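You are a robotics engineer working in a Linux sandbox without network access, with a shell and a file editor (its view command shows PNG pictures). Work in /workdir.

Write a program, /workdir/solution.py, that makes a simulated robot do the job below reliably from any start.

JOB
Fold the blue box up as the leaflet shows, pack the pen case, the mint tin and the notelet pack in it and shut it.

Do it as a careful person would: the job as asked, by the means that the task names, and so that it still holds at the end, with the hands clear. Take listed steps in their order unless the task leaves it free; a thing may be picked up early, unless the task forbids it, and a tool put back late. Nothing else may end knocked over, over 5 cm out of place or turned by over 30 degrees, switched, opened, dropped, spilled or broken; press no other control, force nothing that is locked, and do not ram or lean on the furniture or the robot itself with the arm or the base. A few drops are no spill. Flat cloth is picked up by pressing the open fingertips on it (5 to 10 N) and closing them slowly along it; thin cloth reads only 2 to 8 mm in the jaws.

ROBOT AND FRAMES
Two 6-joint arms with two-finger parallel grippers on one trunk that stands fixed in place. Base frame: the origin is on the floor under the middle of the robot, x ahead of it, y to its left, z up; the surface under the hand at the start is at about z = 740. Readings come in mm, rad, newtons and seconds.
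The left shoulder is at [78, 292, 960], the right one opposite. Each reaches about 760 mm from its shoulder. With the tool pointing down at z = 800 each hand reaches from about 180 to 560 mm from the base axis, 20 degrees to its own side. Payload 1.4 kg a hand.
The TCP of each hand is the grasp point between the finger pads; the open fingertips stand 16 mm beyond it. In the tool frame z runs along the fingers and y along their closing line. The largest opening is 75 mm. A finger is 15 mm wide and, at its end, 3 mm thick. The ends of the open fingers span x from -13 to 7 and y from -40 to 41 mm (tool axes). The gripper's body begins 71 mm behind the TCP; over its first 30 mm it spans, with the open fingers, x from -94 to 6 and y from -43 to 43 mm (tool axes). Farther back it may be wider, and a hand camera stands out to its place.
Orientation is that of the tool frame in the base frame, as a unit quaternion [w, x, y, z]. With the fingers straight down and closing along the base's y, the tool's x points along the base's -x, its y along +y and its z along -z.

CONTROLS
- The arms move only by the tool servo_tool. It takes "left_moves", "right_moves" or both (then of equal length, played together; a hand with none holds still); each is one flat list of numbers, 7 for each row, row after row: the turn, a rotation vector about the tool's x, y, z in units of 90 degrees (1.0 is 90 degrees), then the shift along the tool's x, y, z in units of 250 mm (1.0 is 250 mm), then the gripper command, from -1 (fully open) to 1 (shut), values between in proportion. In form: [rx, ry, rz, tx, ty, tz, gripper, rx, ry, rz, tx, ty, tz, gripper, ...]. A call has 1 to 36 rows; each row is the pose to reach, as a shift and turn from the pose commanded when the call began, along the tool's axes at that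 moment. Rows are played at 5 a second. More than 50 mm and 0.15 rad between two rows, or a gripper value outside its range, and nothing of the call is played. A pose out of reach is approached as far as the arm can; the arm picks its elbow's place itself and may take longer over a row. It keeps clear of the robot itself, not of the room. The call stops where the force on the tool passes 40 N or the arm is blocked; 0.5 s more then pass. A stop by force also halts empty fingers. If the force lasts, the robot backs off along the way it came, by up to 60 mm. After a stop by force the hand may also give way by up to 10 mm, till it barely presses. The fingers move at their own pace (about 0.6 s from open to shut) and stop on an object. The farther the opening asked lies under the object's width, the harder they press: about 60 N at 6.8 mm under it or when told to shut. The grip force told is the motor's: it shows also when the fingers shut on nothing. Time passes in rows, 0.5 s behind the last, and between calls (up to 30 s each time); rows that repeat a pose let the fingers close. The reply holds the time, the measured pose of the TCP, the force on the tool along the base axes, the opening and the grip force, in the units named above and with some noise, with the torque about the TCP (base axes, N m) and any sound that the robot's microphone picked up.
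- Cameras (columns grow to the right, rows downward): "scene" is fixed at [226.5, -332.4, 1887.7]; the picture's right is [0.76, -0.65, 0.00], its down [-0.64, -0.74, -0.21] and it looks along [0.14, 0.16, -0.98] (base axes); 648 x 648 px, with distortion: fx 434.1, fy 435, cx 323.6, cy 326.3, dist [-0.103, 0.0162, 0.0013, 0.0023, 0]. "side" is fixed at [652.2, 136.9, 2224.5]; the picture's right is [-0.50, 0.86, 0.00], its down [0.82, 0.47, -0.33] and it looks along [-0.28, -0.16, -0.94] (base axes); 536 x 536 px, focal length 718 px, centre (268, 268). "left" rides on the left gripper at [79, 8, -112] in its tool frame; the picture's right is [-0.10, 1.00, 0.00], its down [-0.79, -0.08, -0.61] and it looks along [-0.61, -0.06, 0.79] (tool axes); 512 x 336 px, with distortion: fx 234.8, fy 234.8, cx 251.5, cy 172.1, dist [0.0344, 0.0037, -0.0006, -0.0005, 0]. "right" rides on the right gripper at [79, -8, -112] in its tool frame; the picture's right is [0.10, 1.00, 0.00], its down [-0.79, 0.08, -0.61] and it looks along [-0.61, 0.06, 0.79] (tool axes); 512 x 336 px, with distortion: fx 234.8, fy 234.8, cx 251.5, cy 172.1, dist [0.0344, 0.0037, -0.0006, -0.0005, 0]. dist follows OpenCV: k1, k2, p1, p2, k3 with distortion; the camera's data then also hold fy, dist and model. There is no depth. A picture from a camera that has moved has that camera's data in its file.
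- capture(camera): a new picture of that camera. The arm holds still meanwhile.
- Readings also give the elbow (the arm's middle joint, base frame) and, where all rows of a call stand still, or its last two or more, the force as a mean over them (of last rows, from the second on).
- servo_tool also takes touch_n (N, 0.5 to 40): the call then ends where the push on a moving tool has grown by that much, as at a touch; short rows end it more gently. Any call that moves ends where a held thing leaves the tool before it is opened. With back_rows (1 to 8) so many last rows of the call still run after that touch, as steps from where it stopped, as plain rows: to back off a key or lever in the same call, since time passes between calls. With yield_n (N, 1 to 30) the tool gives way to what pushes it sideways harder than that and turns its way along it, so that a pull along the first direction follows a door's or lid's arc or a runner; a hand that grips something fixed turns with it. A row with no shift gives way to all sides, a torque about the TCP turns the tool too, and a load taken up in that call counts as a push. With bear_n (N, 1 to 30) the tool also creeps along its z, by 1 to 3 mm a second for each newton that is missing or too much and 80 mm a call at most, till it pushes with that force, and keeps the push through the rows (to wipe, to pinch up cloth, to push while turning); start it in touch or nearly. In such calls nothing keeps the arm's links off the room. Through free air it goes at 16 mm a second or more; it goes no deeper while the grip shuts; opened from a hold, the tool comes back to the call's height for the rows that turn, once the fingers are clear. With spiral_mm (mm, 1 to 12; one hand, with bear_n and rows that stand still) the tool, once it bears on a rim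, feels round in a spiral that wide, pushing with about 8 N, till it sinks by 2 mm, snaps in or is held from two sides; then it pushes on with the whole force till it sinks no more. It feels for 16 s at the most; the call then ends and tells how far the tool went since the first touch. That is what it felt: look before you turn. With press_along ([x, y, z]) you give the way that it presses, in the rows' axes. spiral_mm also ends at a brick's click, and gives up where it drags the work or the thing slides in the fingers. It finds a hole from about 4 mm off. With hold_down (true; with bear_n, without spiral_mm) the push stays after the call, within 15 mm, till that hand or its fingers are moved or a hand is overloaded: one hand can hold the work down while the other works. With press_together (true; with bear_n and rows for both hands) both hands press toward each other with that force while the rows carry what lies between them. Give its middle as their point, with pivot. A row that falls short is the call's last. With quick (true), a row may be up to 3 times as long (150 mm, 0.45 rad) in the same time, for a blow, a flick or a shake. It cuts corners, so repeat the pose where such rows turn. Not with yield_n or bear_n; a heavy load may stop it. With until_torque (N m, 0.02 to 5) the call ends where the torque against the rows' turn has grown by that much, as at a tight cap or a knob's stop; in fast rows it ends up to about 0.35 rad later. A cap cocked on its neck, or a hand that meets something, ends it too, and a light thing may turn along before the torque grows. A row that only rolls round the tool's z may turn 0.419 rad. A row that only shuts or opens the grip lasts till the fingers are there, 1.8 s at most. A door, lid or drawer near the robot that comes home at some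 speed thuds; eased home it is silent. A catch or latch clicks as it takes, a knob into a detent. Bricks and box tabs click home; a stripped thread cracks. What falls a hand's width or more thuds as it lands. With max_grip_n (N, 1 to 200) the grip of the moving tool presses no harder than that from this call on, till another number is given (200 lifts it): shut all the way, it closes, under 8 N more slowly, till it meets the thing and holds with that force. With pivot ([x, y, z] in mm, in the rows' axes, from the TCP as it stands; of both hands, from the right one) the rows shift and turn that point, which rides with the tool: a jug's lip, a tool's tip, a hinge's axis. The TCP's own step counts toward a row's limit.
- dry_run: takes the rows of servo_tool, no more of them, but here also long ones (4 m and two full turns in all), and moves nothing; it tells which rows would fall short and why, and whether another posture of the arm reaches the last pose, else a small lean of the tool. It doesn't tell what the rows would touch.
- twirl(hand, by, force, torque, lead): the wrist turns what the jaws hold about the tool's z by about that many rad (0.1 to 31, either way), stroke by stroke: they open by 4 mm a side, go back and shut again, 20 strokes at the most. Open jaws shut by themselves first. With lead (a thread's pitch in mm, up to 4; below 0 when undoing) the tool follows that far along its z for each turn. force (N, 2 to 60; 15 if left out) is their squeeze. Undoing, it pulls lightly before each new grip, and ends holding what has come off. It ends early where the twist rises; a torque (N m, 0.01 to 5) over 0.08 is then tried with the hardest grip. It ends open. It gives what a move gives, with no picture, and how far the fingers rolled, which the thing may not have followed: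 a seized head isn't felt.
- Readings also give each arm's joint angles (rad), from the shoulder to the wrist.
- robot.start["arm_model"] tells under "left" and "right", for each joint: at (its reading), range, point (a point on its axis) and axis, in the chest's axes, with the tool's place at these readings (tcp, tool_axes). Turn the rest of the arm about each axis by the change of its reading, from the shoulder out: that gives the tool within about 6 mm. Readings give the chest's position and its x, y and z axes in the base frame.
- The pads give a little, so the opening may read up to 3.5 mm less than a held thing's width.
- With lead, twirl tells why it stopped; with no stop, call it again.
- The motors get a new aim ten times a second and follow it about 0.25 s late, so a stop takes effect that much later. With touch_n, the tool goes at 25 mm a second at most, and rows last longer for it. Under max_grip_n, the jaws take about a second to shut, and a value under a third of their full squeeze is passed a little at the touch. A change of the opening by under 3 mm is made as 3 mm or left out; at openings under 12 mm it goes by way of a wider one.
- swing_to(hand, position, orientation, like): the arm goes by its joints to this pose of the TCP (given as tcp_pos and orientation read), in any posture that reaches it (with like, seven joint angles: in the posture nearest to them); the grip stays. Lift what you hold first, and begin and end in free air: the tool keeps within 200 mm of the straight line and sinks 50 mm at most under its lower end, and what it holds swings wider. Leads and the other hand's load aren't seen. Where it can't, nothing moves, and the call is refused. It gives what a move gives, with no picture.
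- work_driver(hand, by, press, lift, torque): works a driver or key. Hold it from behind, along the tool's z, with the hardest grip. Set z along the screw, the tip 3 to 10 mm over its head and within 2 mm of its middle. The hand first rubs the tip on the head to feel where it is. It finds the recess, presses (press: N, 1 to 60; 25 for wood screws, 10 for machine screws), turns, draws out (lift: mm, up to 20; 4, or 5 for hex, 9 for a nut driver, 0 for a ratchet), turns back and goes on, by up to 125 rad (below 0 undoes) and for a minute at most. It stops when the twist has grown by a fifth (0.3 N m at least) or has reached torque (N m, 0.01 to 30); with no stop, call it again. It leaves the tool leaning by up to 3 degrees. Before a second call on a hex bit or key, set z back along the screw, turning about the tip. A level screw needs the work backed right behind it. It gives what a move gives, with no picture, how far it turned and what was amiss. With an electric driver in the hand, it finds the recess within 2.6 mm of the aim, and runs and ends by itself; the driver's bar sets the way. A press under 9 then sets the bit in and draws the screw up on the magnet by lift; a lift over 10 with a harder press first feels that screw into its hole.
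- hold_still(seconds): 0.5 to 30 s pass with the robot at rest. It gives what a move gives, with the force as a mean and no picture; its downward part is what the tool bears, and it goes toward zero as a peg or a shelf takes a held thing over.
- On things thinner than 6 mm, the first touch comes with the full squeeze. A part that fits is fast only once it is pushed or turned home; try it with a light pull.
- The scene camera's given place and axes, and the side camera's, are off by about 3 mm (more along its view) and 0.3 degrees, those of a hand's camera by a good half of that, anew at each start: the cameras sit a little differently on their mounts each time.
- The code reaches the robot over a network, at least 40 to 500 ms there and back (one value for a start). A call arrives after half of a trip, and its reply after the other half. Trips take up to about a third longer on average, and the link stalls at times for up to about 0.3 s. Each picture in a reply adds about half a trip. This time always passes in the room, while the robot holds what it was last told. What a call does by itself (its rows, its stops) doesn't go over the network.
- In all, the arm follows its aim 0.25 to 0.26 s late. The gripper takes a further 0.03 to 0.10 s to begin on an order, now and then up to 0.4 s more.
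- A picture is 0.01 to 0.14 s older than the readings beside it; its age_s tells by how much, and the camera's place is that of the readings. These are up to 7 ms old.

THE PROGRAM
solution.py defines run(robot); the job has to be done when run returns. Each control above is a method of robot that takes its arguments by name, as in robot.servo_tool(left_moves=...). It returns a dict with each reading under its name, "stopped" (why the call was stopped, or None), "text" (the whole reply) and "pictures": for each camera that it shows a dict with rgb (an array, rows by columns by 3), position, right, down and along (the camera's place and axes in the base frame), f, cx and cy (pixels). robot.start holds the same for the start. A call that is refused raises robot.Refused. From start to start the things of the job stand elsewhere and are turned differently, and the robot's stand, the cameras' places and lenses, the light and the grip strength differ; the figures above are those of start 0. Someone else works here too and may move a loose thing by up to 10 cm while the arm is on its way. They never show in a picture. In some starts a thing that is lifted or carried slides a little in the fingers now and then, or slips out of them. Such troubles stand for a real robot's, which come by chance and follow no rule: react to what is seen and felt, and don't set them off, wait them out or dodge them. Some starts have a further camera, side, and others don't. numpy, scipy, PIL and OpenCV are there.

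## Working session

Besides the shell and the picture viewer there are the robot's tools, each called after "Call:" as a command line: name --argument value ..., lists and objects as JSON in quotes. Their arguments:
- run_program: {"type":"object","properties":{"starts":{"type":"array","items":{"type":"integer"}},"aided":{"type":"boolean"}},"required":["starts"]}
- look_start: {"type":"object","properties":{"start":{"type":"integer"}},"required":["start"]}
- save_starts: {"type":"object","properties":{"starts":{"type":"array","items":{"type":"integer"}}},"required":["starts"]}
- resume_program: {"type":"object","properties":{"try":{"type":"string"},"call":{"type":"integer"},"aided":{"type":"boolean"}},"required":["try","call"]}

Start 0 reads:
time: 0.0
left_tcp_pos: [360.8, 157.2, 951.4]
left_orientation: [-0.001, 0.001, 1.0, -0.003]
left_force: [-0.1, 0.8, -0.1]
left_torque: [-0.02, 0.02, -0.02]
left_gripper_width: 74.9
left_gripper_force: 0.2
left_joint angles: [0.389, 0.393, 0.0, 1.466, 1.283, 1.566, 0.387]
left_elbow: [171.9, 254.1, 1204.0]
right_tcp_pos: [258.1, -86.8, 1004.2]
right_orientation: [-0.001, -0.002, 1.0, 0.003]
right_force: [-0.4, 0.8, 0.3]
right_torque: [-0.03, 0.0, 0.01]
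right_gripper_width: 74.9
right_gripper_force: 0.1
right_joint angles: [0.719, 0.194, 0.0, 1.517, 1.428, 1.566, 0.717]
right_elbow: [113.0, -252.9, 1218.9]
chest position: [0.0, 0.1, 960.0]
chest axes: [[1.0, -0.0002, 0.0], [0.0002, 1.0, 0.0], [0.0, 0.0, 1.0]]
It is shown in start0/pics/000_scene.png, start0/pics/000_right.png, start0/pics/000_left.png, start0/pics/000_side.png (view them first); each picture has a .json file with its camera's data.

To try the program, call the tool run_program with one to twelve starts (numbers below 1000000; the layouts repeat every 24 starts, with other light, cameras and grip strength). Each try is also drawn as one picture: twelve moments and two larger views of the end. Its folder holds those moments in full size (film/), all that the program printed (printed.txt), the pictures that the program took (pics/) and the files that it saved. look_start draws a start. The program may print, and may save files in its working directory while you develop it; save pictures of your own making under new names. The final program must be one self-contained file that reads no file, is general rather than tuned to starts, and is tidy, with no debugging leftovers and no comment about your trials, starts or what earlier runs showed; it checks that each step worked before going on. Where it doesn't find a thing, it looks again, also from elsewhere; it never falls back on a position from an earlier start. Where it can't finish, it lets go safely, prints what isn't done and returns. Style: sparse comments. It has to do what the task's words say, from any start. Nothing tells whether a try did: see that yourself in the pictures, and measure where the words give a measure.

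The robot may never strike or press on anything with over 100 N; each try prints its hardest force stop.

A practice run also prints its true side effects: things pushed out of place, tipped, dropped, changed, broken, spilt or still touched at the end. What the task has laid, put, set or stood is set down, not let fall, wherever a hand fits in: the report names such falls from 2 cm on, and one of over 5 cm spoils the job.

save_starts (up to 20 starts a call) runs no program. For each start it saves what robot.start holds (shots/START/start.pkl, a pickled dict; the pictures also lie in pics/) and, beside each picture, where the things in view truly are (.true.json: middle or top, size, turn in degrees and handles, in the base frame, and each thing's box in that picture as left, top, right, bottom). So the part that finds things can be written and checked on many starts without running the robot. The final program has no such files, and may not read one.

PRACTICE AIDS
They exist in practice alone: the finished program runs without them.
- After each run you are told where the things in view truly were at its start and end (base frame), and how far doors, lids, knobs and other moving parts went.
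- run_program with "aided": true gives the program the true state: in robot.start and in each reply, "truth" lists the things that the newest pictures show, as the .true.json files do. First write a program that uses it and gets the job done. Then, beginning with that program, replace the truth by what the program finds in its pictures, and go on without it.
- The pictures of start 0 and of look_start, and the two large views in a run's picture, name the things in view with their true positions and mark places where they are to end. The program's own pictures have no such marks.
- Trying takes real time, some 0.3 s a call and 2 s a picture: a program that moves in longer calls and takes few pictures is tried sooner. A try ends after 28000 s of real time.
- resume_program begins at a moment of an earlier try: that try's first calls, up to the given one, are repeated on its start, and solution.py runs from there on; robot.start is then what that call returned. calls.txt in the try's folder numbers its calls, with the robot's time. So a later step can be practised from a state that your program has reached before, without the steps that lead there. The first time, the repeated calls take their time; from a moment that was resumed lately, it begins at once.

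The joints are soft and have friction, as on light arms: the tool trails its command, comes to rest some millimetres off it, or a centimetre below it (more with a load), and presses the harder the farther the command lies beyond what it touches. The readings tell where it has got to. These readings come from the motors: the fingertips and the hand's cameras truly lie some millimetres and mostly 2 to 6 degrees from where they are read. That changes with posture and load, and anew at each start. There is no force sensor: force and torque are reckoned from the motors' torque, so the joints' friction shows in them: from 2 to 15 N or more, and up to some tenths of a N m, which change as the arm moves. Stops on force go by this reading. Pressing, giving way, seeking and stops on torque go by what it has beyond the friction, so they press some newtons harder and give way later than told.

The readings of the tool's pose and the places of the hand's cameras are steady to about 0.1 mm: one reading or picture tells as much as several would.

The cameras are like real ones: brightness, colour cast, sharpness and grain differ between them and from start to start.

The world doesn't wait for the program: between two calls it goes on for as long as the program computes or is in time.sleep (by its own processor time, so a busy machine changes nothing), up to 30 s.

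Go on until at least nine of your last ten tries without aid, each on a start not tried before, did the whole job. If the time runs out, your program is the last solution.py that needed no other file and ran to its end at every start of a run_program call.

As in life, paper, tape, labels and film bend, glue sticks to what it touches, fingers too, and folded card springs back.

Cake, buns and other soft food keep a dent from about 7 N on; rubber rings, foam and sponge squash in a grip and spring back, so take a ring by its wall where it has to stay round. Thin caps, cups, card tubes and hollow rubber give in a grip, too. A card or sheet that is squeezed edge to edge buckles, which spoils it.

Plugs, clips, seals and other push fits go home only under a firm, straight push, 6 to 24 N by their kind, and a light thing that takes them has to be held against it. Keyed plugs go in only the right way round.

```bash
cd /workdir; ls -laR . | head -50; cat start0/pics/*.json
```

```text
.:
total 16
drwxr-xr-x  4 agent agent 4096 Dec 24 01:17 .
drwxr-xr-x 22 root  root  4096 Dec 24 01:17 ..
drwxr-xr-x  2 agent agent 4096 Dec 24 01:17 pics
drwxr-xr-x  3 agent agent 4096 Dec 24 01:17 start0

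./pics:
total 8
drwxr-xr-x 2 agent agent 4096 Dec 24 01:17 .
drwxr-xr-x 4 agent agent 4096 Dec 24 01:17 ..

./start0:
total 12
drwxr-xr-x 3 agent agent 4096 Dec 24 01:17 .
drwxr-xr-x 4 agent agent 4096 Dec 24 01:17 ..
drwxr-xr-x 2 agent agent 4096 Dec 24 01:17 pics

./start0/pics:
total 1348
drwxr-xr-x 2 agent agent   4096 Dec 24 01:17 .
drwxr-xr-x 3 agent agent   4096 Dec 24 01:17 ..
-rw-r--r-- 1 agent agent    276 Jan  1  1970 000_left.json
-rw-r--r-- 1 agent agent 225487 Jan  1  1970 000_left.png
-rw-r--r-- 1 agent agent    271 Jan  1  1970 000_right.json
-rw-r--r-- 1 agent agent 235692 Jan  1  1970 000_right.png
-rw-r--r-- 1 agent agent    272 Jan  1  1970 000_scene.json
-rw-r--r-- 1 agent agent 462705 Jan  1  1970 000_scene.png
-rw-r--r-- 1 agent agent    195 Jan  1  1970 000_side.json
-rw-r--r-- 1 agent agent 425976 Jan  1  1970 000_side.png
{"position": [282.3, 166.0, 1063.0], "right": [0.1002, 0.9949, -0.0054], "down": [0.7884, -0.076, 0.6105], "along": [0.6069, -0.0655, -0.7921], "f": 234.8, "cx": 251.5, "cy": 172.1, "fy": 234.8, "dist": [0.0344, 0.0037, -0.0006, -0.0005, 0], "model": "radial", "age_s": 0.094}{"position": [178.9, -97.2, 1116.1], "right": [-0.1, 0.9949, 0.0062], "down": [0.7879, 0.0754, 0.6112], "along": [0.6076, 0.066, -0.7915], "f": 234.8, "cx": 251.5, "cy": 172.1, "fy": 234.8, "dist": [0.0344, 0.0037, -0.0006, -0.0005, 0], "model": "radial", "age_s": 0.098}{"position": [226.5, -332.4, 1887.7], "right": [0.7578, -0.6524, 0.0], "down": [-0.638, -0.741, -0.2094], "along": [0.1366, 0.1587, -0.9778], "f": 434.1, "cx": 323.6, "cy": 326.3, "fy": 435.0, "dist": [-0.103, 0.0162, 0.0013, 0.0023, 0], "model": "radial", "age_s": 0.093}{"position": [652.2, 136.9, 2224.5], "right": [-0.5022, 0.8648, 0.0], "down": [0.8168, 0.4743, -0.3284], "along": [-0.284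, -0.1649, -0.9445], "f": 718.0, "cx": 268.0, "cy": 268.0, "age_s": 0.066}
```

View /workdir/start0/pics/000_scene.png

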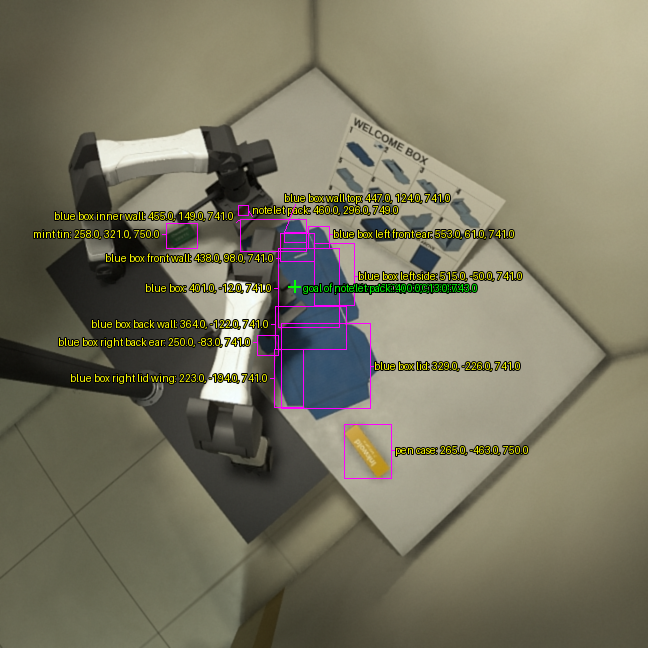

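View /workdir/start0/pics/000_right.png

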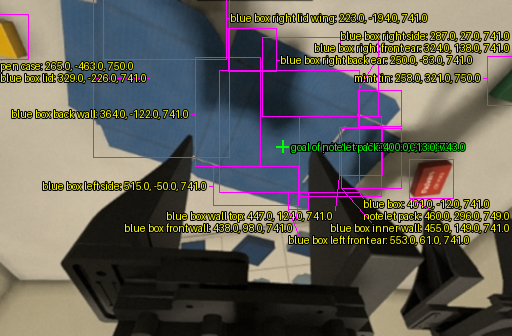

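View /workdir/start0/pics/000_left.png

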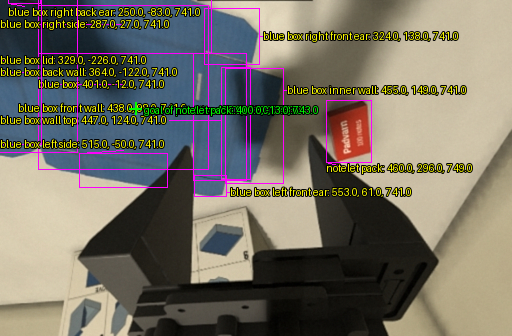

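View /workdir/start0/pics/000_side.png

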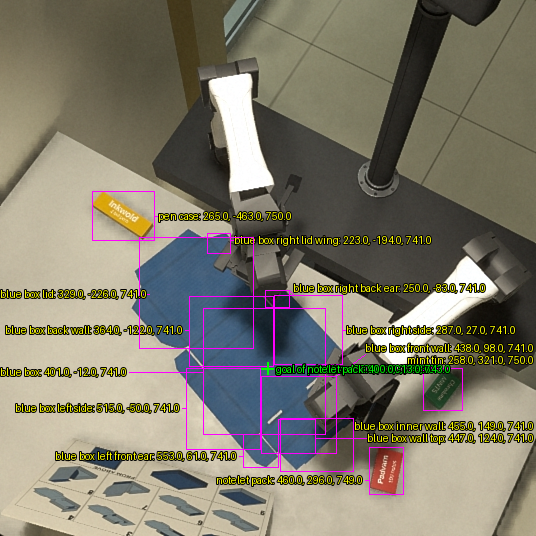

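Call:
save_starts --starts '[0,1,2,3,4,5,6,7,8,9,10,11]'

```text
shots/0: start.pkl, pics/000_scene.true.json, pics/000_right.true.json, pics/000_left.true.json, pics/000_side.true.json
shots/1: start.pkl, pics/000_scene.true.json, pics/000_right.true.json, pics/000_left.true.json, pics/000_side.true.json
shots/2: start.pkl, pics/000_scene.true.json, pics/000_right.true.json, pics/000_left.true.json, pics/000_side.true.json
shots/3: start.pkl, pics/000_scene.true.json, pics/000_right.true.json, pics/000_left.true.json, pics/000_side.true.json
shots/4: start.pkl, pics/000_scene.true.json, pics/000_right.true.json, pics/000_left.true.json, pics/000_side.true.json
shots/5: start.pkl, pics/000_scene.true.json, pics/000_right.true.json, pics/000_left.true.json, pics/000_side.true.json
shots/6: start.pkl, pics/000_scene.true.json, pics/000_right.true.json, pics/000_left.true.json, pics/000_side.true.json
shots/7: start.pkl, pics/000_scene.true.json, pics/000_right.true.json, pics/000_left.true.json, pics/000_side.true.json
shots/8: start.pkl, pics/000_scene.true.json, pics/000_right.true.json, pics/000_left.true.json, pics/000_side.true.json
shots/9: start.pkl, pics/000_scene.true.json, pics/000_right.true.json, pics/000_left.true.json, pics/000_side.true.json
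shots/10: start.pkl, pics/000_scene.true.json, pics/000_right.true.json, pics/000_left.true.json, pics/000_side.true.json
shots/11: start.pkl, pics/000_scene.true.json, pics/000_right.true.json, pics/000_left.true.json, pics/000_side.true.json
```

```bash
nproc; free -g; python3 -V; python3 -c "import cv2, scipy, numpy; print(cv2.__version__, scipy.__version__, numpy.__version__)"; pip list 2>/dev/null | head -80
```

```text
2
               total        used        free      shared  buff/cache   available
Mem:               3           0           3           0           0           3
Swap:              0           0           0
Python 3.13.15
4.12.0 1.16.1 2.3.5
```

Call:
save_starts --starts '[12,13,14,15,16,17,18,19,20,21,22,23]'

```text
shots/12: start.pkl, pics/000_scene.true.json, pics/000_right.true.json, pics/000_left.true.json
shots/13: start.pkl, pics/000_scene.true.json, pics/000_right.true.json, pics/000_left.true.json, pics/000_side.true.json
shots/14: start.pkl, pics/000_scene.true.json, pics/000_right.true.json, pics/000_left.true.json, pics/000_side.true.json
shots/15: start.pkl, pics/000_scene.true.json, pics/000_right.true.json, pics/000_left.true.json, pics/000_side.true.json
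shots/16: start.pkl, pics/000_scene.true.json, pics/000_right.true.json, pics/000_left.true.json, pics/000_side.true.json
shots/17: start.pkl, pics/000_scene.true.json, pics/000_right.true.json, pics/000_left.true.json, pics/000_side.true.json
shots/18: start.pkl, pics/000_scene.true.json, pics/000_right.true.json, pics/000_left.true.json, pics/000_side.true.json
shots/19: start.pkl, pics/000_scene.true.json, pics/000_right.true.json, pics/000_left.true.json
shots/20: start.pkl, pics/000_scene.true.json, pics/000_right.true.json, pics/000_left.true.json, pics/000_side.true.json
shots/21: start.pkl, pics/000_scene.true.json, pics/000_right.true.json, pics/000_left.true.json, pics/000_side.true.json
shots/22: start.pkl, pics/000_scene.true.json, pics/000_right.true.json, pics/000_left.true.json, pics/000_side.true.json
shots/23: start.pkl, pics/000_scene.true.json, pics/000_right.true.json, pics/000_left.true.json, pics/000_side.true.json
```

```bash
cd /workdir; ls shots/0 shots/0/pics; cat shots/0/pics/000_side.true.json; echo; python3 -c "
import pickle
d=pickle.load(open('shots/0/start.pkl','rb'))
for k,v in d.items():
    if k!='pictures': print(k,':',v)
for k,v in d['pictures'].items(): print(k,{a:(b if a!='rgb' else b.shape) for a,b in v.items()})
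"
```

```text
shots/0:
pics
start.pkl

shots/0/pics:
000_left.json
000_left.png
000_left.true.json
000_right.json
000_right.png
000_right.true.json
000_scene.json
000_scene.png
000_scene.true.json
000_side.json
000_side.png
000_side.true.json
{"time_s": 0.0, "things": [{"name": "blue box", "centre": [401.0, -12.0, 741.0], "size": [193.0, 183.0, 3.0], "yaw": 161.0, "tilt": 0, "foot_top_z": [740.0, 743.0], "box": [203, 308, 325, 434]}, {"name": "pen case", "centre": [265.0, -463.0, 750.0], "size": [140.0, 40.0, 20.0], "yaw": 86.0, "tilt": 0, "foot_top_z": [740.0, 760.0], "box": [92, 191, 154, 240]}, {"name": "blue box inside", "top": [400.0, -13.0, 743.0], "size": [166.0, 146.0], "yaw": 161.0}, {"name": "mint tin", "centre": [258.0, 321.0, 750.0], "size": [75.0, 45.0, 20.0], "yaw": -10.0, "tilt": 0, "foot_top_z": [740.0, 760.0], "box": [423, 368, 462, 410]}, {"name": "notelet pack", "centre": [460.0, 296.0, 749.0], "size": [80.0, 50.0, 19.0], "yaw": -165.0, "tilt": 0, "foot_top_z": [740.0, 759.0], "box": [369, 447, 403, 494]}, {"name": "blue box right front ear", "centre": [324.0, 138.0, 741.0], "handles": [[335.0, 158.0, 741.0]], "moves": "turns", "axis": [0.95, -0.32, 0.0], "pivot": [314.0, 110.0, 741.0], "now": -0.0, "shut_open": [90.0, 0.0]}, {"name": "blue box wall top", "centre": [447.0, 124.0, 741.0], "moves": "turns", "axis": [0.95, -0.32, 0.0], "pivot": [445.0, 121.0, 741.0], "now": -0.0, "shut_open": [90.0, 0.0], "box": [278, 419, 315, 453]}, {"name": "blue box inner wall", "centre": [455.0, 149.0, 741.0], "handles": [[460.0, 164.0, 741.0]], "moves": "turns", "axis": [0.95, -0.32, 0.0], "pivot": [448.0, 127.0, 741.0], "now": 0.0, "shut_open": [90.0, 0.0], "box": [280, 418, 353, 471]}, {"name": "blue box front wall", "centre": [438.0, 98.0, 741.0], "moves": "turns",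 "axis": [0.95, -0.32, 0.0], "pivot": [430.0, 75.0, 741.0], "now": -0.0, "shut_open": [90.0, 0.0], "box": [261, 376, 336, 453]}, {"name": "blue box right side", "centre": [287.0, 27.0, 741.0], "moves": "turns", "axis": [0.32, 0.95, 0.0], "pivot": [309.0, 19.0, 741.0], "now": 0.0, "shut_open": [90.0, 0.0], "box": [274, 295, 342, 364]}, {"name": "blue box right back ear", "centre": [250.0, -83.0, 741.0], "handles": [[247.0, -103.0, 741.0]], "moves": "turns", "axis": [-0.95, 0.32, 0.0], "pivot": [258.0, -57.0, 741.0], "now": 0.0, "shut_open": [90.0, 0.0], "box": [265, 290, 289, 307]}, {"name": "blue box back wall", "centre": [364.0, -122.0, 741.0], "moves": "turns", "axis": [-0.95, 0.32, 0.0], "pivot": [372.0, -99.0, 741.0], "now": -0.0, "shut_open": [90.0, 0.0], "box": [189, 296, 273, 366]}, {"name": "blue box right lid wing", "centre": [223.0, -194.0, 741.0], "handles": [[207.0, -200.0, 741.0]], "moves": "turns", "axis": [0.32, 0.95, 0.0], "pivot": [242.0, -197.0, 741.0], "now": 0.0, "shut_open": [90.0, 0.0], "box": [207, 233, 230, 253]}, {"name": "blue box left front ear", "centre": [553.0, 61.0, 741.0], "handles": [[551.0, 86.0, 741.0]], "moves": "turns", "axis": [0.95, -0.32, 0.0], "pivot": [544.0, 33.0, 741.0], "now": -0.0, "shut_open": [90.0, 0.0], "box": [243, 434, 278, 467]}, {"name": "blue box lid", "centre": [329.0, -226.0, 741.0], "moves": "turns", "axis": [-0.95, 0.32, 0.0], "pivot": [356.0, -144.0, 741.0], "now": 0.0, "shut_open": [90.0, 0.0], "box": [139, 237, 253, 348]}, {"name": "blue box left side", "centre": [515.0, -50.0, 741.0], "moves": "turns", "axis": [-0.32, -0.95, 0.0], "pivot": [492.0, -43.0, 741.0], "now": 0.0, "shut_open": [90.0, 0.0], "box": [186, 368, 260, 449]}]}
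stopped : None
text : time: 0.0
left_tcp_pos: [360.8, 157.2, 951.4]
left_orientation: [-0.001, 0.001, 1.0, -0.003]
left_force: [-0.1, 0.8, -0.1]
left_torque: [-0.02, 0.02, -0.02]
left_gripper_width: 74.9
left_gripper_force: 0.2
left_joint angles: [0.389, 0.393, 0.0, 1.466, 1.283, 1.566, 0.387]
left_elbow: [171.9, 254.1, 1204.0]
right_tcp_pos: [258.1, -86.8, 1004.2]
right_orientation: [-0.001, -0.002, 1.0, 0.003]
right_force: [-0.4, 0.8, 0.3]
right_torque: [-0.03, 0.0, 0.01]
right_gripper_width: 74.9
right_gripper_force: 0.1
right_joint angles: [0.719, 0.194, 0.0, 1.517, 1.428, 1.566, 0.717]
right_elbow: [113.0, -252.9, 1218.9]
chest position: [0.0, 0.1, 960.0]
chest axes: [[1.0, -0.0002, 0.0], [0.0002, 1.0, 0.0], [0.0, 0.0, 1.0]]
time : 0.0
left_tcp_pos : [360.8, 157.2, 951.4]
left_orientation : [-0.001, 0.001, 1.0, -0.003]
left_force : [-0.1, 0.8, -0.1]
left_torque : [-0.02, 0.02, -0.02]
left_gripper_width : 74.9
left_gripper_force : 0.2
left_joint angles : [0.389, 0.393, 0.0, 1.466, 1.283, 1.566, 0.387]
left_elbow : [171.9, 254.1, 1204.0]
right_tcp_pos : [258.1, -86.8, 1004.2]
right_orientation : [-0.001, -0.002, 1.0, 0.003]
right_force : [-0.4, 0.8, 0.3]
right_torque : [-0.03, 0.0, 0.01]
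right_gripper_width : 74.9
right_gripper_force : 0.1
right_joint angles : [0.719, 0.194, 0.0, 1.517, 1.428, 1.566, 0.717]
right_elbow : [113.0, -252.9, 1218.9]
chest position : [0.0, 0.1, 960.0]
chest axes : [[1.0, -0.0002, 0.0], [0.0002, 1.0, 0.0], [0.0, 0.0, 1.0]]
arm_model : {'left': {'at': [0.38991, 0.39305, 0.0, 1.46608, 1.28212, 1.56521, 0.38799], 'range': [[-2.58309, 3.01942], [-1.53589, 2.05949], [0.0, 0.0], [0.03491, 3.05433], [-1.53589, 1.53589], [0.03491, 3.10669], [-2.05949, 2.05949]], 'point': [[60.0, 300.0, -40.9], [78.5, 292.4, 0.0], [78.5, 292.4, 0.0], [172.0, 253.9, 243.9], [405.1, 158.1, 231.7], [441.6, 143.1, 157.7], [405.0, 158.0, 122.4]], 'axis': [[0.0, 0.0, -1.0], [0.3802, 0.9249, 0.0], [0.0, 0.0, 0.0], [0.3802, 0.9249, 0.0], [0.3802, 0.9249, 0.0], [0.9249, -0.3802, 0.0003], [0.0019, 0.0053, 1.0]], 'slides': [False, False, False, False, False, False, False], 'tcp': [360.8, 157.4, -8.5], 'tool_axes': [[-1.0, 0.002, 0.0018], [0.002, 1.0, -0.0053], [-0.0019, -0.0053, -1.0]]}, 'right': {'at': [0.71995, 0.19321, 0.0, 1.51704, 1.42838, 1.56556, 0.71698], 'range': [[-2.58309, 3.01942], [-1.53589, 2.05949], [0.0, 0.0], [0.03491, 3.05433], [-1.53589, 1.53589], [0.03491, 3.10669], [-2.05949, 2.05949]], 'point': [[60.0, -300.0, -40.9], [75.0, -286.8, 0.0], [75.0, -286.8, 0.0], [113.1, -253.4, 259.1], [301.8, -87.9, 284.5], [331.7, -61.8, 210.6], [302.0, -87.6, 175.2]], 'axis': [[0.0, 0.0, 1.0], [-0.6593, 0.7519, 0.0], [0.0, 0.0, 0.0], [-0.6593, 0.7519, 0.0], [-0.6593, 0.7519, 0.0], [-0.7519, -0.6593, -0.0029], [-0.0013, 0.0059, -1.0]], 'slides': [False, False, False, False, False, False, False], 'tcp': [257.8, -87.0, 44.2], 'tool_axes': [[-1.0, -0.003, 0.0013], [-0.003, 1.0, 0.0059], [-0.0013, 0.0059, -1.0]]}}
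scene {'position': array([ 226.5, -332.4, 1887.7]), 'right': array([ 0.7578, -0.6524,  0.    ]), 'down': array([-0.638 , -0.741 , -0.2094]), 'along': array([ 0.1366,  0.1587, -0.9778]), 'f': 434.1, 'cx': 323.6, 'cy': 326.3, 'fy': 435.0, 'dist': array([-0.103 ,  0.0162,  0.0013,  0.0023,  0.    ]), 'model': 'radial', 'age_s': 0.093, 'rgb': (648, 648, 3)}
right {'position': array([ 178.9,  -97.2, 1116.1]), 'right': array([-0.1   ,  0.9949,  0.0062]), 'down': array([0.7879, 0.0754, 0.6112]), 'along': array([ 0.6076,  0.066 , -0.7915]), 'f': 234.8, 'cx': 251.5, 'cy': 172.1, 'fy': 234.8, 'dist': array([ 0.0344,  0.0037, -0.0006, -0.0005,  0.    ]), 'model': 'radial', 'age_s': 0.098, 'rgb': (336, 512, 3)}
left {'position': array([ 282.3,  166. , 1063. ]), 'right': array([ 0.1002,  0.9949, -0.0054]), 'down': array([ 0.7884, -0.076 ,  0.6105]), 'along': array([ 0.6069, -0.0655, -0.7921]), 'f': 234.8, 'cx': 251.5, 'cy': 172.1, 'fy': 234.8, 'dist': array([ 0.0344,  0.0037, -0.0006, -0.0005,  0.    ]), 'model': 'radial', 'age_s': 0.094, 'rgb': (336, 512, 3)}
side {'position': array([ 652.2,  136.9, 2224.5]), 'right': array([-0.5022,  0.8648,  0.    ]), 'down': array([ 0.8168,  0.4743, -0.3284]), 'along': array([-0.284 , -0.1649, -0.9445]), 'f': 718.0, 'cx': 268.0, 'cy': 268.0, 'age_s': 0.066, 'rgb': (536, 536, 3)}
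```

```bash
cd /workdir; mkdir -p v; cat > ov.py <<'E'
import pickle, json, glob, numpy as np, cv2
ims=[]
for s in range(24):
    d=pickle.load(open(f'shots/{s}/start.pkl','rb'))
    T={}
    for f in glob.glob(f'shots/{s}/pics/*.true.json'):
        for t in json.load(open(f))['things']: T[t['name']]=t
    sc=d['pictures']['scene']
    print(s, 'cam',sc['position'],sc['f'],sc['rgb'].shape, 'side' in d['pictures'] and (d['pictures']['side']['position'],d['pictures']['side']['f']), d['chest position'], d['arm_model']['left']['point'][0])
    for n in ['blue box','blue box inside','blue box lid','pen case','mint tin','notelet pack']:
        t=T.get(n)
        if t: print('    ',n,t.get('centre',t.get('top')),t.get('size'),t.get('yaw'))
    print('    other:',[n for n in T if not n.startswith('blue box') and n not in('pen case','mint tin','notelet pack')])
    ims.append(cv2.resize(sc['rgb'][:,:,::-1],(500,500),interpolation=cv2.INTER_AREA))
for k in range(2):
    cv2.imwrite(f'v/ov{k}.png',np.vstack([np.hstack(ims[k*12+r*4:k*12+r*4+4]) for r in range(3)]))
E
python3 ov.py
```

```text
0 cam [ 226.5 -332.4 1887.7] 434.1 (648, 648, 3) (array([ 652.2,  136.9, 2224.5]), 718.0) [0.0, 0.1, 960.0] [60.0, 300.0, -40.9]
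     blue box [401.0, -12.0, 741.0] [193.0, 183.0, 3.0] 161.0
     blue box inside [400.0, -13.0, 743.0] [166.0, 146.0] 161.0
     blue box lid [329.0, -226.0, 741.0] None None
     pen case [265.0, -463.0, 750.0] [140.0, 40.0, 20.0] 86.0
     mint tin [258.0, 321.0, 750.0] [75.0, 45.0, 20.0] -10.0
     notelet pack [460.0, 296.0, 749.0] [80.0, 50.0, 19.0] -165.0
    other: []
1 cam [ 473.9   75.1 1884.2] 547.9 (648, 648, 3) (array([  -9.9,  458.6, 1692.3]), 552.4) [0.1, -0.0, 959.9] [60.0, 300.0, -40.9]
     blue box [388.0, 49.0, 741.0] [193.0, 183.0, 3.0] -172.0
     blue box inside [389.0, 47.0, 743.0] [166.0, 146.0] -172.0
     blue box lid [420.0, -176.0, 741.0] None None
     pen case [549.0, -341.0, 750.0] [140.0, 40.0, 20.0] 39.0
     mint tin [608.0, 300.0, 750.0] [75.0, 45.0, 20.0] 78.0
     notelet pack [484.0, 392.0, 749.0] [80.0, 50.0, 19.0] 128.0
    other: []
2 cam [ 615.9   86.1 2211.3] 730.6 (648, 648, 3) (array([  10.4,  -81.8, 2211.3]), 736.3) [0.0, -0.2, 960.1] [60.0, 300.0, -40.9]
     blue box [400.0, 22.0, 741.0] [193.0, 183.0, 3.0] -169.0
     blue box inside [401.0, 20.0, 743.0] [166.0, 146.0] -169.0
     blue box lid [442.0, -200.0, 741.0] None None
     pen case [242.0, -396.0, 750.0] [140.0, 40.0, 20.0] -67.0
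     mint tin [248.0, 429.0, 750.0] [75.0, 45.0, 20.0] 47.0
     notelet pack [367.0, 357.0, 749.0] [80.0, 50.0, 19.0] -66.0
    other: []
3 cam [ 194.4 -288.3 1845.9] 490.2 (648, 648, 3) (array([ 830.1,  -33.2, 1824.7]), 434.1) [0.0, -0.1, 960.0] [60.0, 300.0, -40.9]
     blue box [390.0, -7.0, 741.0] [193.0, 183.0, 3.0] -148.0
     blue box inside [390.0, -8.0, 743.0] [166.0, 146.0] -148.0
     blue box lid [511.0, -198.0, 741.0] None None
     pen case [391.0, -467.0, 750.0] [140.0, 40.0, 20.0] 2.0
     mint tin [556.0, 240.0, 750.0] [75.0, 45.0, 20.0] 49.0
     notelet pack [567.0, 367.0, 749.0] [80.0, 50.0, 19.0] -87.0
    other: []
4 cam [  19.2  -13.2 1489.4] 372.9 (648, 648, 3) (array([ 518.8,  -54.1, 2254.9]), 676.4) [-0.0, 0.1, 960.0] [60.0, 300.0, -40.9]
     blue box [423.0, -95.0, 741.0] [193.0, 183.0, 3.0] 155.0
     blue box inside [423.0, -97.0, 743.0] [166.0, 146.0] 155.0
     blue box lid [327.0, -300.0, 741.0] None None
     pen case [474.0, -534.0, 750.0] [140.0, 40.0, 20.0] -158.0
     mint tin [572.0, 274.0, 750.0] [75.0, 45.0, 20.0] -122.0
     notelet pack [457.0, 200.0, 749.0] [80.0, 50.0, 19.0] 160.0
    other: []
5 cam [ 248.7  197.1 1820.3] 635.6 (648, 648, 3) (array([ 737.3, -135.8, 2157.3]), 606.4) [0.0, -0.0, 959.9] [60.0, 300.0, -40.9]
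     blue box [517.0, 112.0, 741.0] [193.0, 183.0, 3.0] 159.0
     blue box inside [516.0, 110.0, 743.0] [166.0, 146.0] 159.0
     blue box lid [435.0, -99.0, 741.0] None None
     pen case [464.0, -366.0, 750.0] [140.0, 40.0, 20.0] 134.0
     mint tin [541.0, 385.0, 750.0] [75.0, 45.0, 20.0] 83.0
     notelet pack [374.0, 408.0, 749.0] [80.0, 50.0, 19.0] -35.0
    other: []
6 cam [ 522.6 -249.1 1833.2] 483.1 (648, 648, 3) (array([ -44.4,  160.6, 2165.7]), 622.7) [0.0, -0.0, 960.1] [60.0, 300.0, -40.9]
     blue box [394.0, 24.0, 741.0] [193.0, 183.0, 3.0] 161.0
     blue box inside [393.0, 23.0, 743.0] [166.0, 146.0] 161.0
     blue box lid [319.0, -190.0, 741.0] None None
     pen case [469.0, -428.0, 750.0] [140.0, 40.0, 20.0] -168.0
     mint tin [255.0, 281.0, 750.0] [75.0, 45.0, 20.0] -18.0
     notelet pack [546.0, 353.0, 749.0] [80.0, 50.0, 19.0] -132.0
    other: []
7 cam [ 658.1 -429.4 2191.1] 717.4 (648, 648, 3) (array([ 203.7,  -93.9, 1878.3]), 489.9) [-0.2, 0.1, 959.9] [60.0, 300.0, -40.9]
     blue box [425.0, -87.0, 741.0] [193.0, 183.0, 3.0] 168.0
     blue box inside [425.0, -89.0, 743.0] [166.0, 146.0] 168.0
     blue box lid [379.0, -309.0, 741.0] None None
     pen case [434.0, -548.0, 750.0] [140.0, 40.0, 20.0] -135.0
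     mint tin [307.0, 336.0, 750.0] [75.0, 45.0, 20.0] 86.0
     notelet pack [422.0, 164.0, 749.0] [80.0, 50.0, 19.0] 11.0
    other: []
8 cam [ 637.8  -99.8 2192.9] 667.5 (648, 648, 3) (array([ 109.7, -250.5, 1853.6]), 422.5) [0.0, 0.1, 960.0] [60.0, 300.0, -40.9]
     blue box [351.0, -58.0, 741.0] [193.0, 183.0, 3.0] 169.0
     blue box inside [350.0, -60.0, 743.0] [166.0, 146.0] 169.0
     blue box lid [308.0, -280.0, 741.0] None None
     pen case [472.0, -530.0, 750.0] [140.0, 40.0, 20.0] 20.0
     mint tin [452.0, 183.0, 750.0] [75.0, 45.0, 20.0] 99.0
     notelet pack [306.0, 255.0, 749.0] [80.0, 50.0, 19.0] -45.0
    other: []
9 cam [ 781.1 -103.8 1740.8] 527.1 (648, 648, 3) (array([-262.1, -577.9, 1092.2]), 465.7) [0.2, -0.0, 960.1] [60.0, 300.0, -40.9]
     blue box [490.0, -140.0, 741.0] [193.0, 183.0, 3.0] -8.0
     blue box inside [491.0, -139.0, 743.0] [166.0, 146.0] -8.0
     blue box lid [521.0, 84.0, 741.0] None None
     pen case [364.0, -404.0, 750.0] [140.0, 40.0, 20.0] -27.0
     mint tin [471.0, 363.0, 750.0] [75.0, 45.0, 20.0] 0.0
     notelet pack [483.0, 280.0, 749.0] [80.0, 50.0, 19.0] 98.0
    other: []
10 cam [  86.1  277.  1847. ] 552.6 (648, 648, 3) (array([ 671. ,  -78.1, 2178.7]), 538.5) [-0.2, 0.2, 960.1] [60.0, 300.0, -40.9]
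     blue box [388.0, -163.0, 741.0] [193.0, 183.0, 3.0] -2.0
     blue box inside [389.0, -162.0, 743.0] [166.0, 146.0] -2.0
     blue box lid [396.0, 63.0, 741.0] None None
     pen case [312.0, -443.0, 750.0] [140.0, 40.0, 20.0] 175.0
     mint tin [451.0, 451.0, 750.0] [75.0, 45.0, 20.0] -70.0
     notelet pack [189.0, 62.0, 749.0] [80.0, 50.0, 19.0] -164.0
    other: []
11 cam [ 158.6 -443.5 2088. ] 780.9 (648, 648, 3) (array([ 737.5, -104. , 1758.7]), 531.7) [0.1, -0.0, 960.0] [60.0, 300.0, -40.9]
     blue box [401.0, -122.0, 741.0] [193.0, 183.0, 3.0] 152.0
     blue box inside [401.0, -124.0, 743.0] [166.0, 146.0] 152.0
     blue box lid [294.0, -322.0, 741.0] None None
     pen case [530.0, -421.0, 750.0] [140.0, 40.0, 20.0] 157.0
     mint tin [262.0, 185.0, 750.0] [75.0, 45.0, 20.0] -32.0
     notelet pack [503.0, 173.0, 749.0] [80.0, 50.0, 19.0] -79.0
    other: []
12 cam [ 378.2  -36.7 1886.9] 492.6 (648, 648, 3) False [-0.1, -0.1, 959.9] [60.0, 300.0, -40.9]
     blue box [480.0, 158.0, 741.0] [193.0, 183.0, 3.0] 151.0
     blue box inside [479.0, 156.0, 743.0] [166.0, 146.0] 151.0
     blue box lid [370.0, -40.0, 741.0] None None
     pen case [509.0, -360.0, 750.0] [140.0, 40.0, 20.0] -5.0
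     mint tin [693.0, 402.0, 750.0] [75.0, 45.0, 20.0] 58.0
     notelet pack [437.0, 451.0, 749.0] [80.0, 50.0, 19.0] -62.0
    other: []
13 cam [ 490.3   35.6 1872.9] 533.0 (648, 648, 3) (array([-206.4, -575.7, 1514.3]), 488.2) [0.1, 0.0, 959.9] [60.0, 300.0, -40.9]
     blue box [423.0, -59.0, 741.0] [193.0, 183.0, 3.0] -173.0
     blue box inside [423.0, -60.0, 743.0] [166.0, 146.0] -173.0
     blue box lid [450.0, -283.0, 741.0] None None
     pen case [368.0, -504.0, 750.0] [140.0, 40.0, 20.0] -171.0
     mint tin [483.0, 285.0, 750.0] [75.0, 45.0, 20.0] 78.0
     notelet pack [363.0, 291.0, 749.0] [80.0, 50.0, 19.0] 121.0
    other: []
14 cam [ 215.9   75.9 1846.7] 547.3 (648, 648, 3) (array([ 764.7,  320. , 2122.9]), 626.1) [0.1, -0.0, 960.1] [60.0, 300.0, -40.9]
     blue box [409.0, 78.0, 741.0] [193.0, 183.0, 3.0] -173.0
     blue box inside [410.0, 77.0, 743.0] [166.0, 146.0] -173.0
     blue box lid [436.0, -146.0, 741.0] None None
     pen case [553.0, -381.0, 750.0] [140.0, 40.0, 20.0] 26.0
     mint tin [667.0, 364.0, 750.0] [75.0, 45.0, 20.0] 72.0
     notelet pack [354.0, 324.0, 749.0] [80.0, 50.0, 19.0] 27.0
    other: []
15 cam [ 306.1   20.4 1851.7] 557.0 (648, 648, 3) (array([ 802.5,   39.7, 2192.9]), 713.0) [0.1, -0.2, 959.9] [60.0, 300.0, -40.9]
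     blue box [481.0, 164.0, 741.0] [193.0, 183.0, 3.0] 148.0
     blue box inside [480.0, 163.0, 743.0] [166.0, 146.0] 148.0
     blue box lid [362.0, -28.0, 741.0] None None
     pen case [481.0, -278.0, 750.0] [140.0, 40.0, 20.0] -156.0
     mint tin [681.0, 423.0, 750.0] [75.0, 45.0, 20.0] 132.0
     notelet pack [459.0, 441.0, 749.0] [80.0, 50.0, 19.0] -1.0
    other: []
16 cam [ 114.1 -337.6 2143.8] 659.0 (648, 648, 3) (array([ 686.4,  198.2, 1815.5]), 514.4) [-0.1, -0.1, 959.9] [60.0, 300.0, -40.9]
     blue box [447.0, -133.0, 741.0] [193.0, 183.0, 3.0] 32.0
     blue box inside [446.0, -131.0, 743.0] [166.0, 146.0] 32.0
     blue box lid [327.0, 59.0, 741.0] None None
     pen case [448.0, -433.0, 750.0] [140.0, 40.0, 20.0] 77.0
     mint tin [518.0, 213.0, 750.0] [75.0, 45.0, 20.0] 27.0
     notelet pack [564.0, 364.0, 749.0] [80.0, 50.0, 19.0] 61.0
    other: []
17 cam [ 212.1  -41.9 1783.8] 594.1 (648, 648, 3) (array([ 800.9,    6.7, 2118.2]), 658.3) [0.0, 0.2, 959.8] [60.0, 300.0, -40.9]
     blue box [431.0, 209.0, 741.0] [193.0, 183.0, 3.0] -162.0
     blue box inside [432.0, 207.0, 743.0] [166.0, 146.0] -162.0
     blue box lid [502.0, -6.0, 741.0] None None
     pen case [435.0, -248.0, 750.0] [140.0, 40.0, 20.0] 139.0
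     mint tin [533.0, 453.0, 750.0] [75.0, 45.0, 20.0] -69.0
     notelet pack [428.0, 473.0, 749.0] [80.0, 50.0, 19.0] 175.0
    other: []
18 cam [  78.   208.5 1823. ] 630.4 (648, 648, 3) (array([ -59.6, -289. , 2156.9]), 622.5) [0.1, 0.1, 960.0] [60.0, 300.0, -40.9]
     blue box [369.0, -93.0, 741.0] [193.0, 183.0, 3.0] -143.0
     blue box inside [370.0, -94.0, 743.0] [166.0, 146.0] -143.0
     blue box lid [505.0, -274.0, 741.0] None None
     pen case [395.0, -486.0, 750.0] [140.0, 40.0, 20.0] -167.0
     mint tin [533.0, 162.0, 750.0] [75.0, 45.0, 20.0] 63.0
     notelet pack [486.0, 274.0, 749.0] [80.0, 50.0, 19.0] -108.0
    other: []
19 cam [ 104.9  -40.  1852.4] 428.6 (648, 648, 3) False [-0.0, 0.4, 959.9] [60.0, 300.0, -40.9]
     blue box [343.0, -84.0, 741.0] [193.0, 183.0, 3.0] 173.0
     blue box inside [343.0, -86.0, 743.0] [166.0, 146.0] 173.0
     blue box lid [314.0, -309.0, 741.0] None None
     pen case [283.0, -526.0, 750.0] [140.0, 40.0, 20.0] 29.0
     mint tin [402.0, 199.0, 750.0] [75.0, 45.0, 20.0] 169.0
     notelet pack [232.0, 238.0, 749.0] [80.0, 50.0, 19.0] 29.0
    other: []
20 cam [-114.9 -364.7 2148.8] 728.1 (648, 648, 3) (array([ 730.1,  135.1, 2148.8]), 632.4) [0.1, 0.1, 959.9] [60.0, 300.0, -40.9]
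     blue box [264.0, 14.0, 741.0] [193.0, 183.0, 3.0] 179.0
     blue box inside [263.0, 12.0, 743.0] [166.0, 146.0] 179.0
     blue box lid [258.0, -212.0, 741.0] None None
     pen case [342.0, -526.0, 750.0] [140.0, 40.0, 20.0] -137.0
     mint tin [400.0, 295.0, 750.0] [75.0, 45.0, 20.0] 35.0
     notelet pack [258.0, 317.0, 749.0] [80.0, 50.0, 19.0] -81.0
    other: []
21 cam [ 161.9  -82.6 1824.8] 537.3 (648, 648, 3) (array([ 661.9,   43.6, 2169.6]), 639.8) [0.0, -0.0, 960.2] [60.0, 300.0, -40.9]
     blue box [380.0, 84.0, 741.0] [193.0, 183.0, 3.0] 165.0
     blue box inside [380.0, 82.0, 743.0] [166.0, 146.0] 165.0
     blue box lid [320.0, -134.0, 741.0] None None
     pen case [489.0, -388.0, 750.0] [140.0, 40.0, 20.0] 53.0
     mint tin [587.0, 263.0, 750.0] [75.0, 45.0, 20.0] 92.0
     notelet pack [354.0, 365.0, 749.0] [80.0, 50.0, 19.0] 161.0
    other: []
22 cam [ 418.   322.3 1782.8] 538.6 (648, 648, 3) (array([-133.4, -164. , 2109.4]), 614.6) [-0.1, -0.1, 960.1] [60.0, 300.0, -40.9]
     blue box [409.0, 120.0, 741.0] [193.0, 183.0, 3.0] 174.0
     blue box inside [409.0, 119.0, 743.0] [166.0, 146.0] 174.0
     blue box lid [388.0, -105.0, 741.0] None None
     pen case [337.0, -337.0, 750.0] [140.0, 40.0, 20.0] 70.0
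     mint tin [261.0, 372.0, 750.0] [75.0, 45.0, 20.0] -102.0
     notelet pack [405.0, 409.0, 749.0] [80.0, 50.0, 19.0] -178.0
    other: []
23 cam [  15.4  -12.  1485.7] 339.9 (648, 648, 3) (array([ 470.4,  -34.4, 1856.6]), 508.6) [0.0, -0.0, 960.1] [60.0, 300.0, -40.9]
     blue box [441.0, -51.0, 741.0] [193.0, 183.0, 3.0] 168.0
     blue box inside [441.0, -53.0, 743.0] [166.0, 146.0] 168.0
     blue box lid [395.0, -273.0, 741.0] None None
     pen case [441.0, -552.0, 750.0] [140.0, 40.0, 20.0] -26.0
     mint tin [522.0, 250.0, 750.0] [75.0, 45.0, 20.0] 53.0
     notelet pack [296.0, 157.0, 749.0] [80.0, 50.0, 19.0] -139.0
    other: []
```

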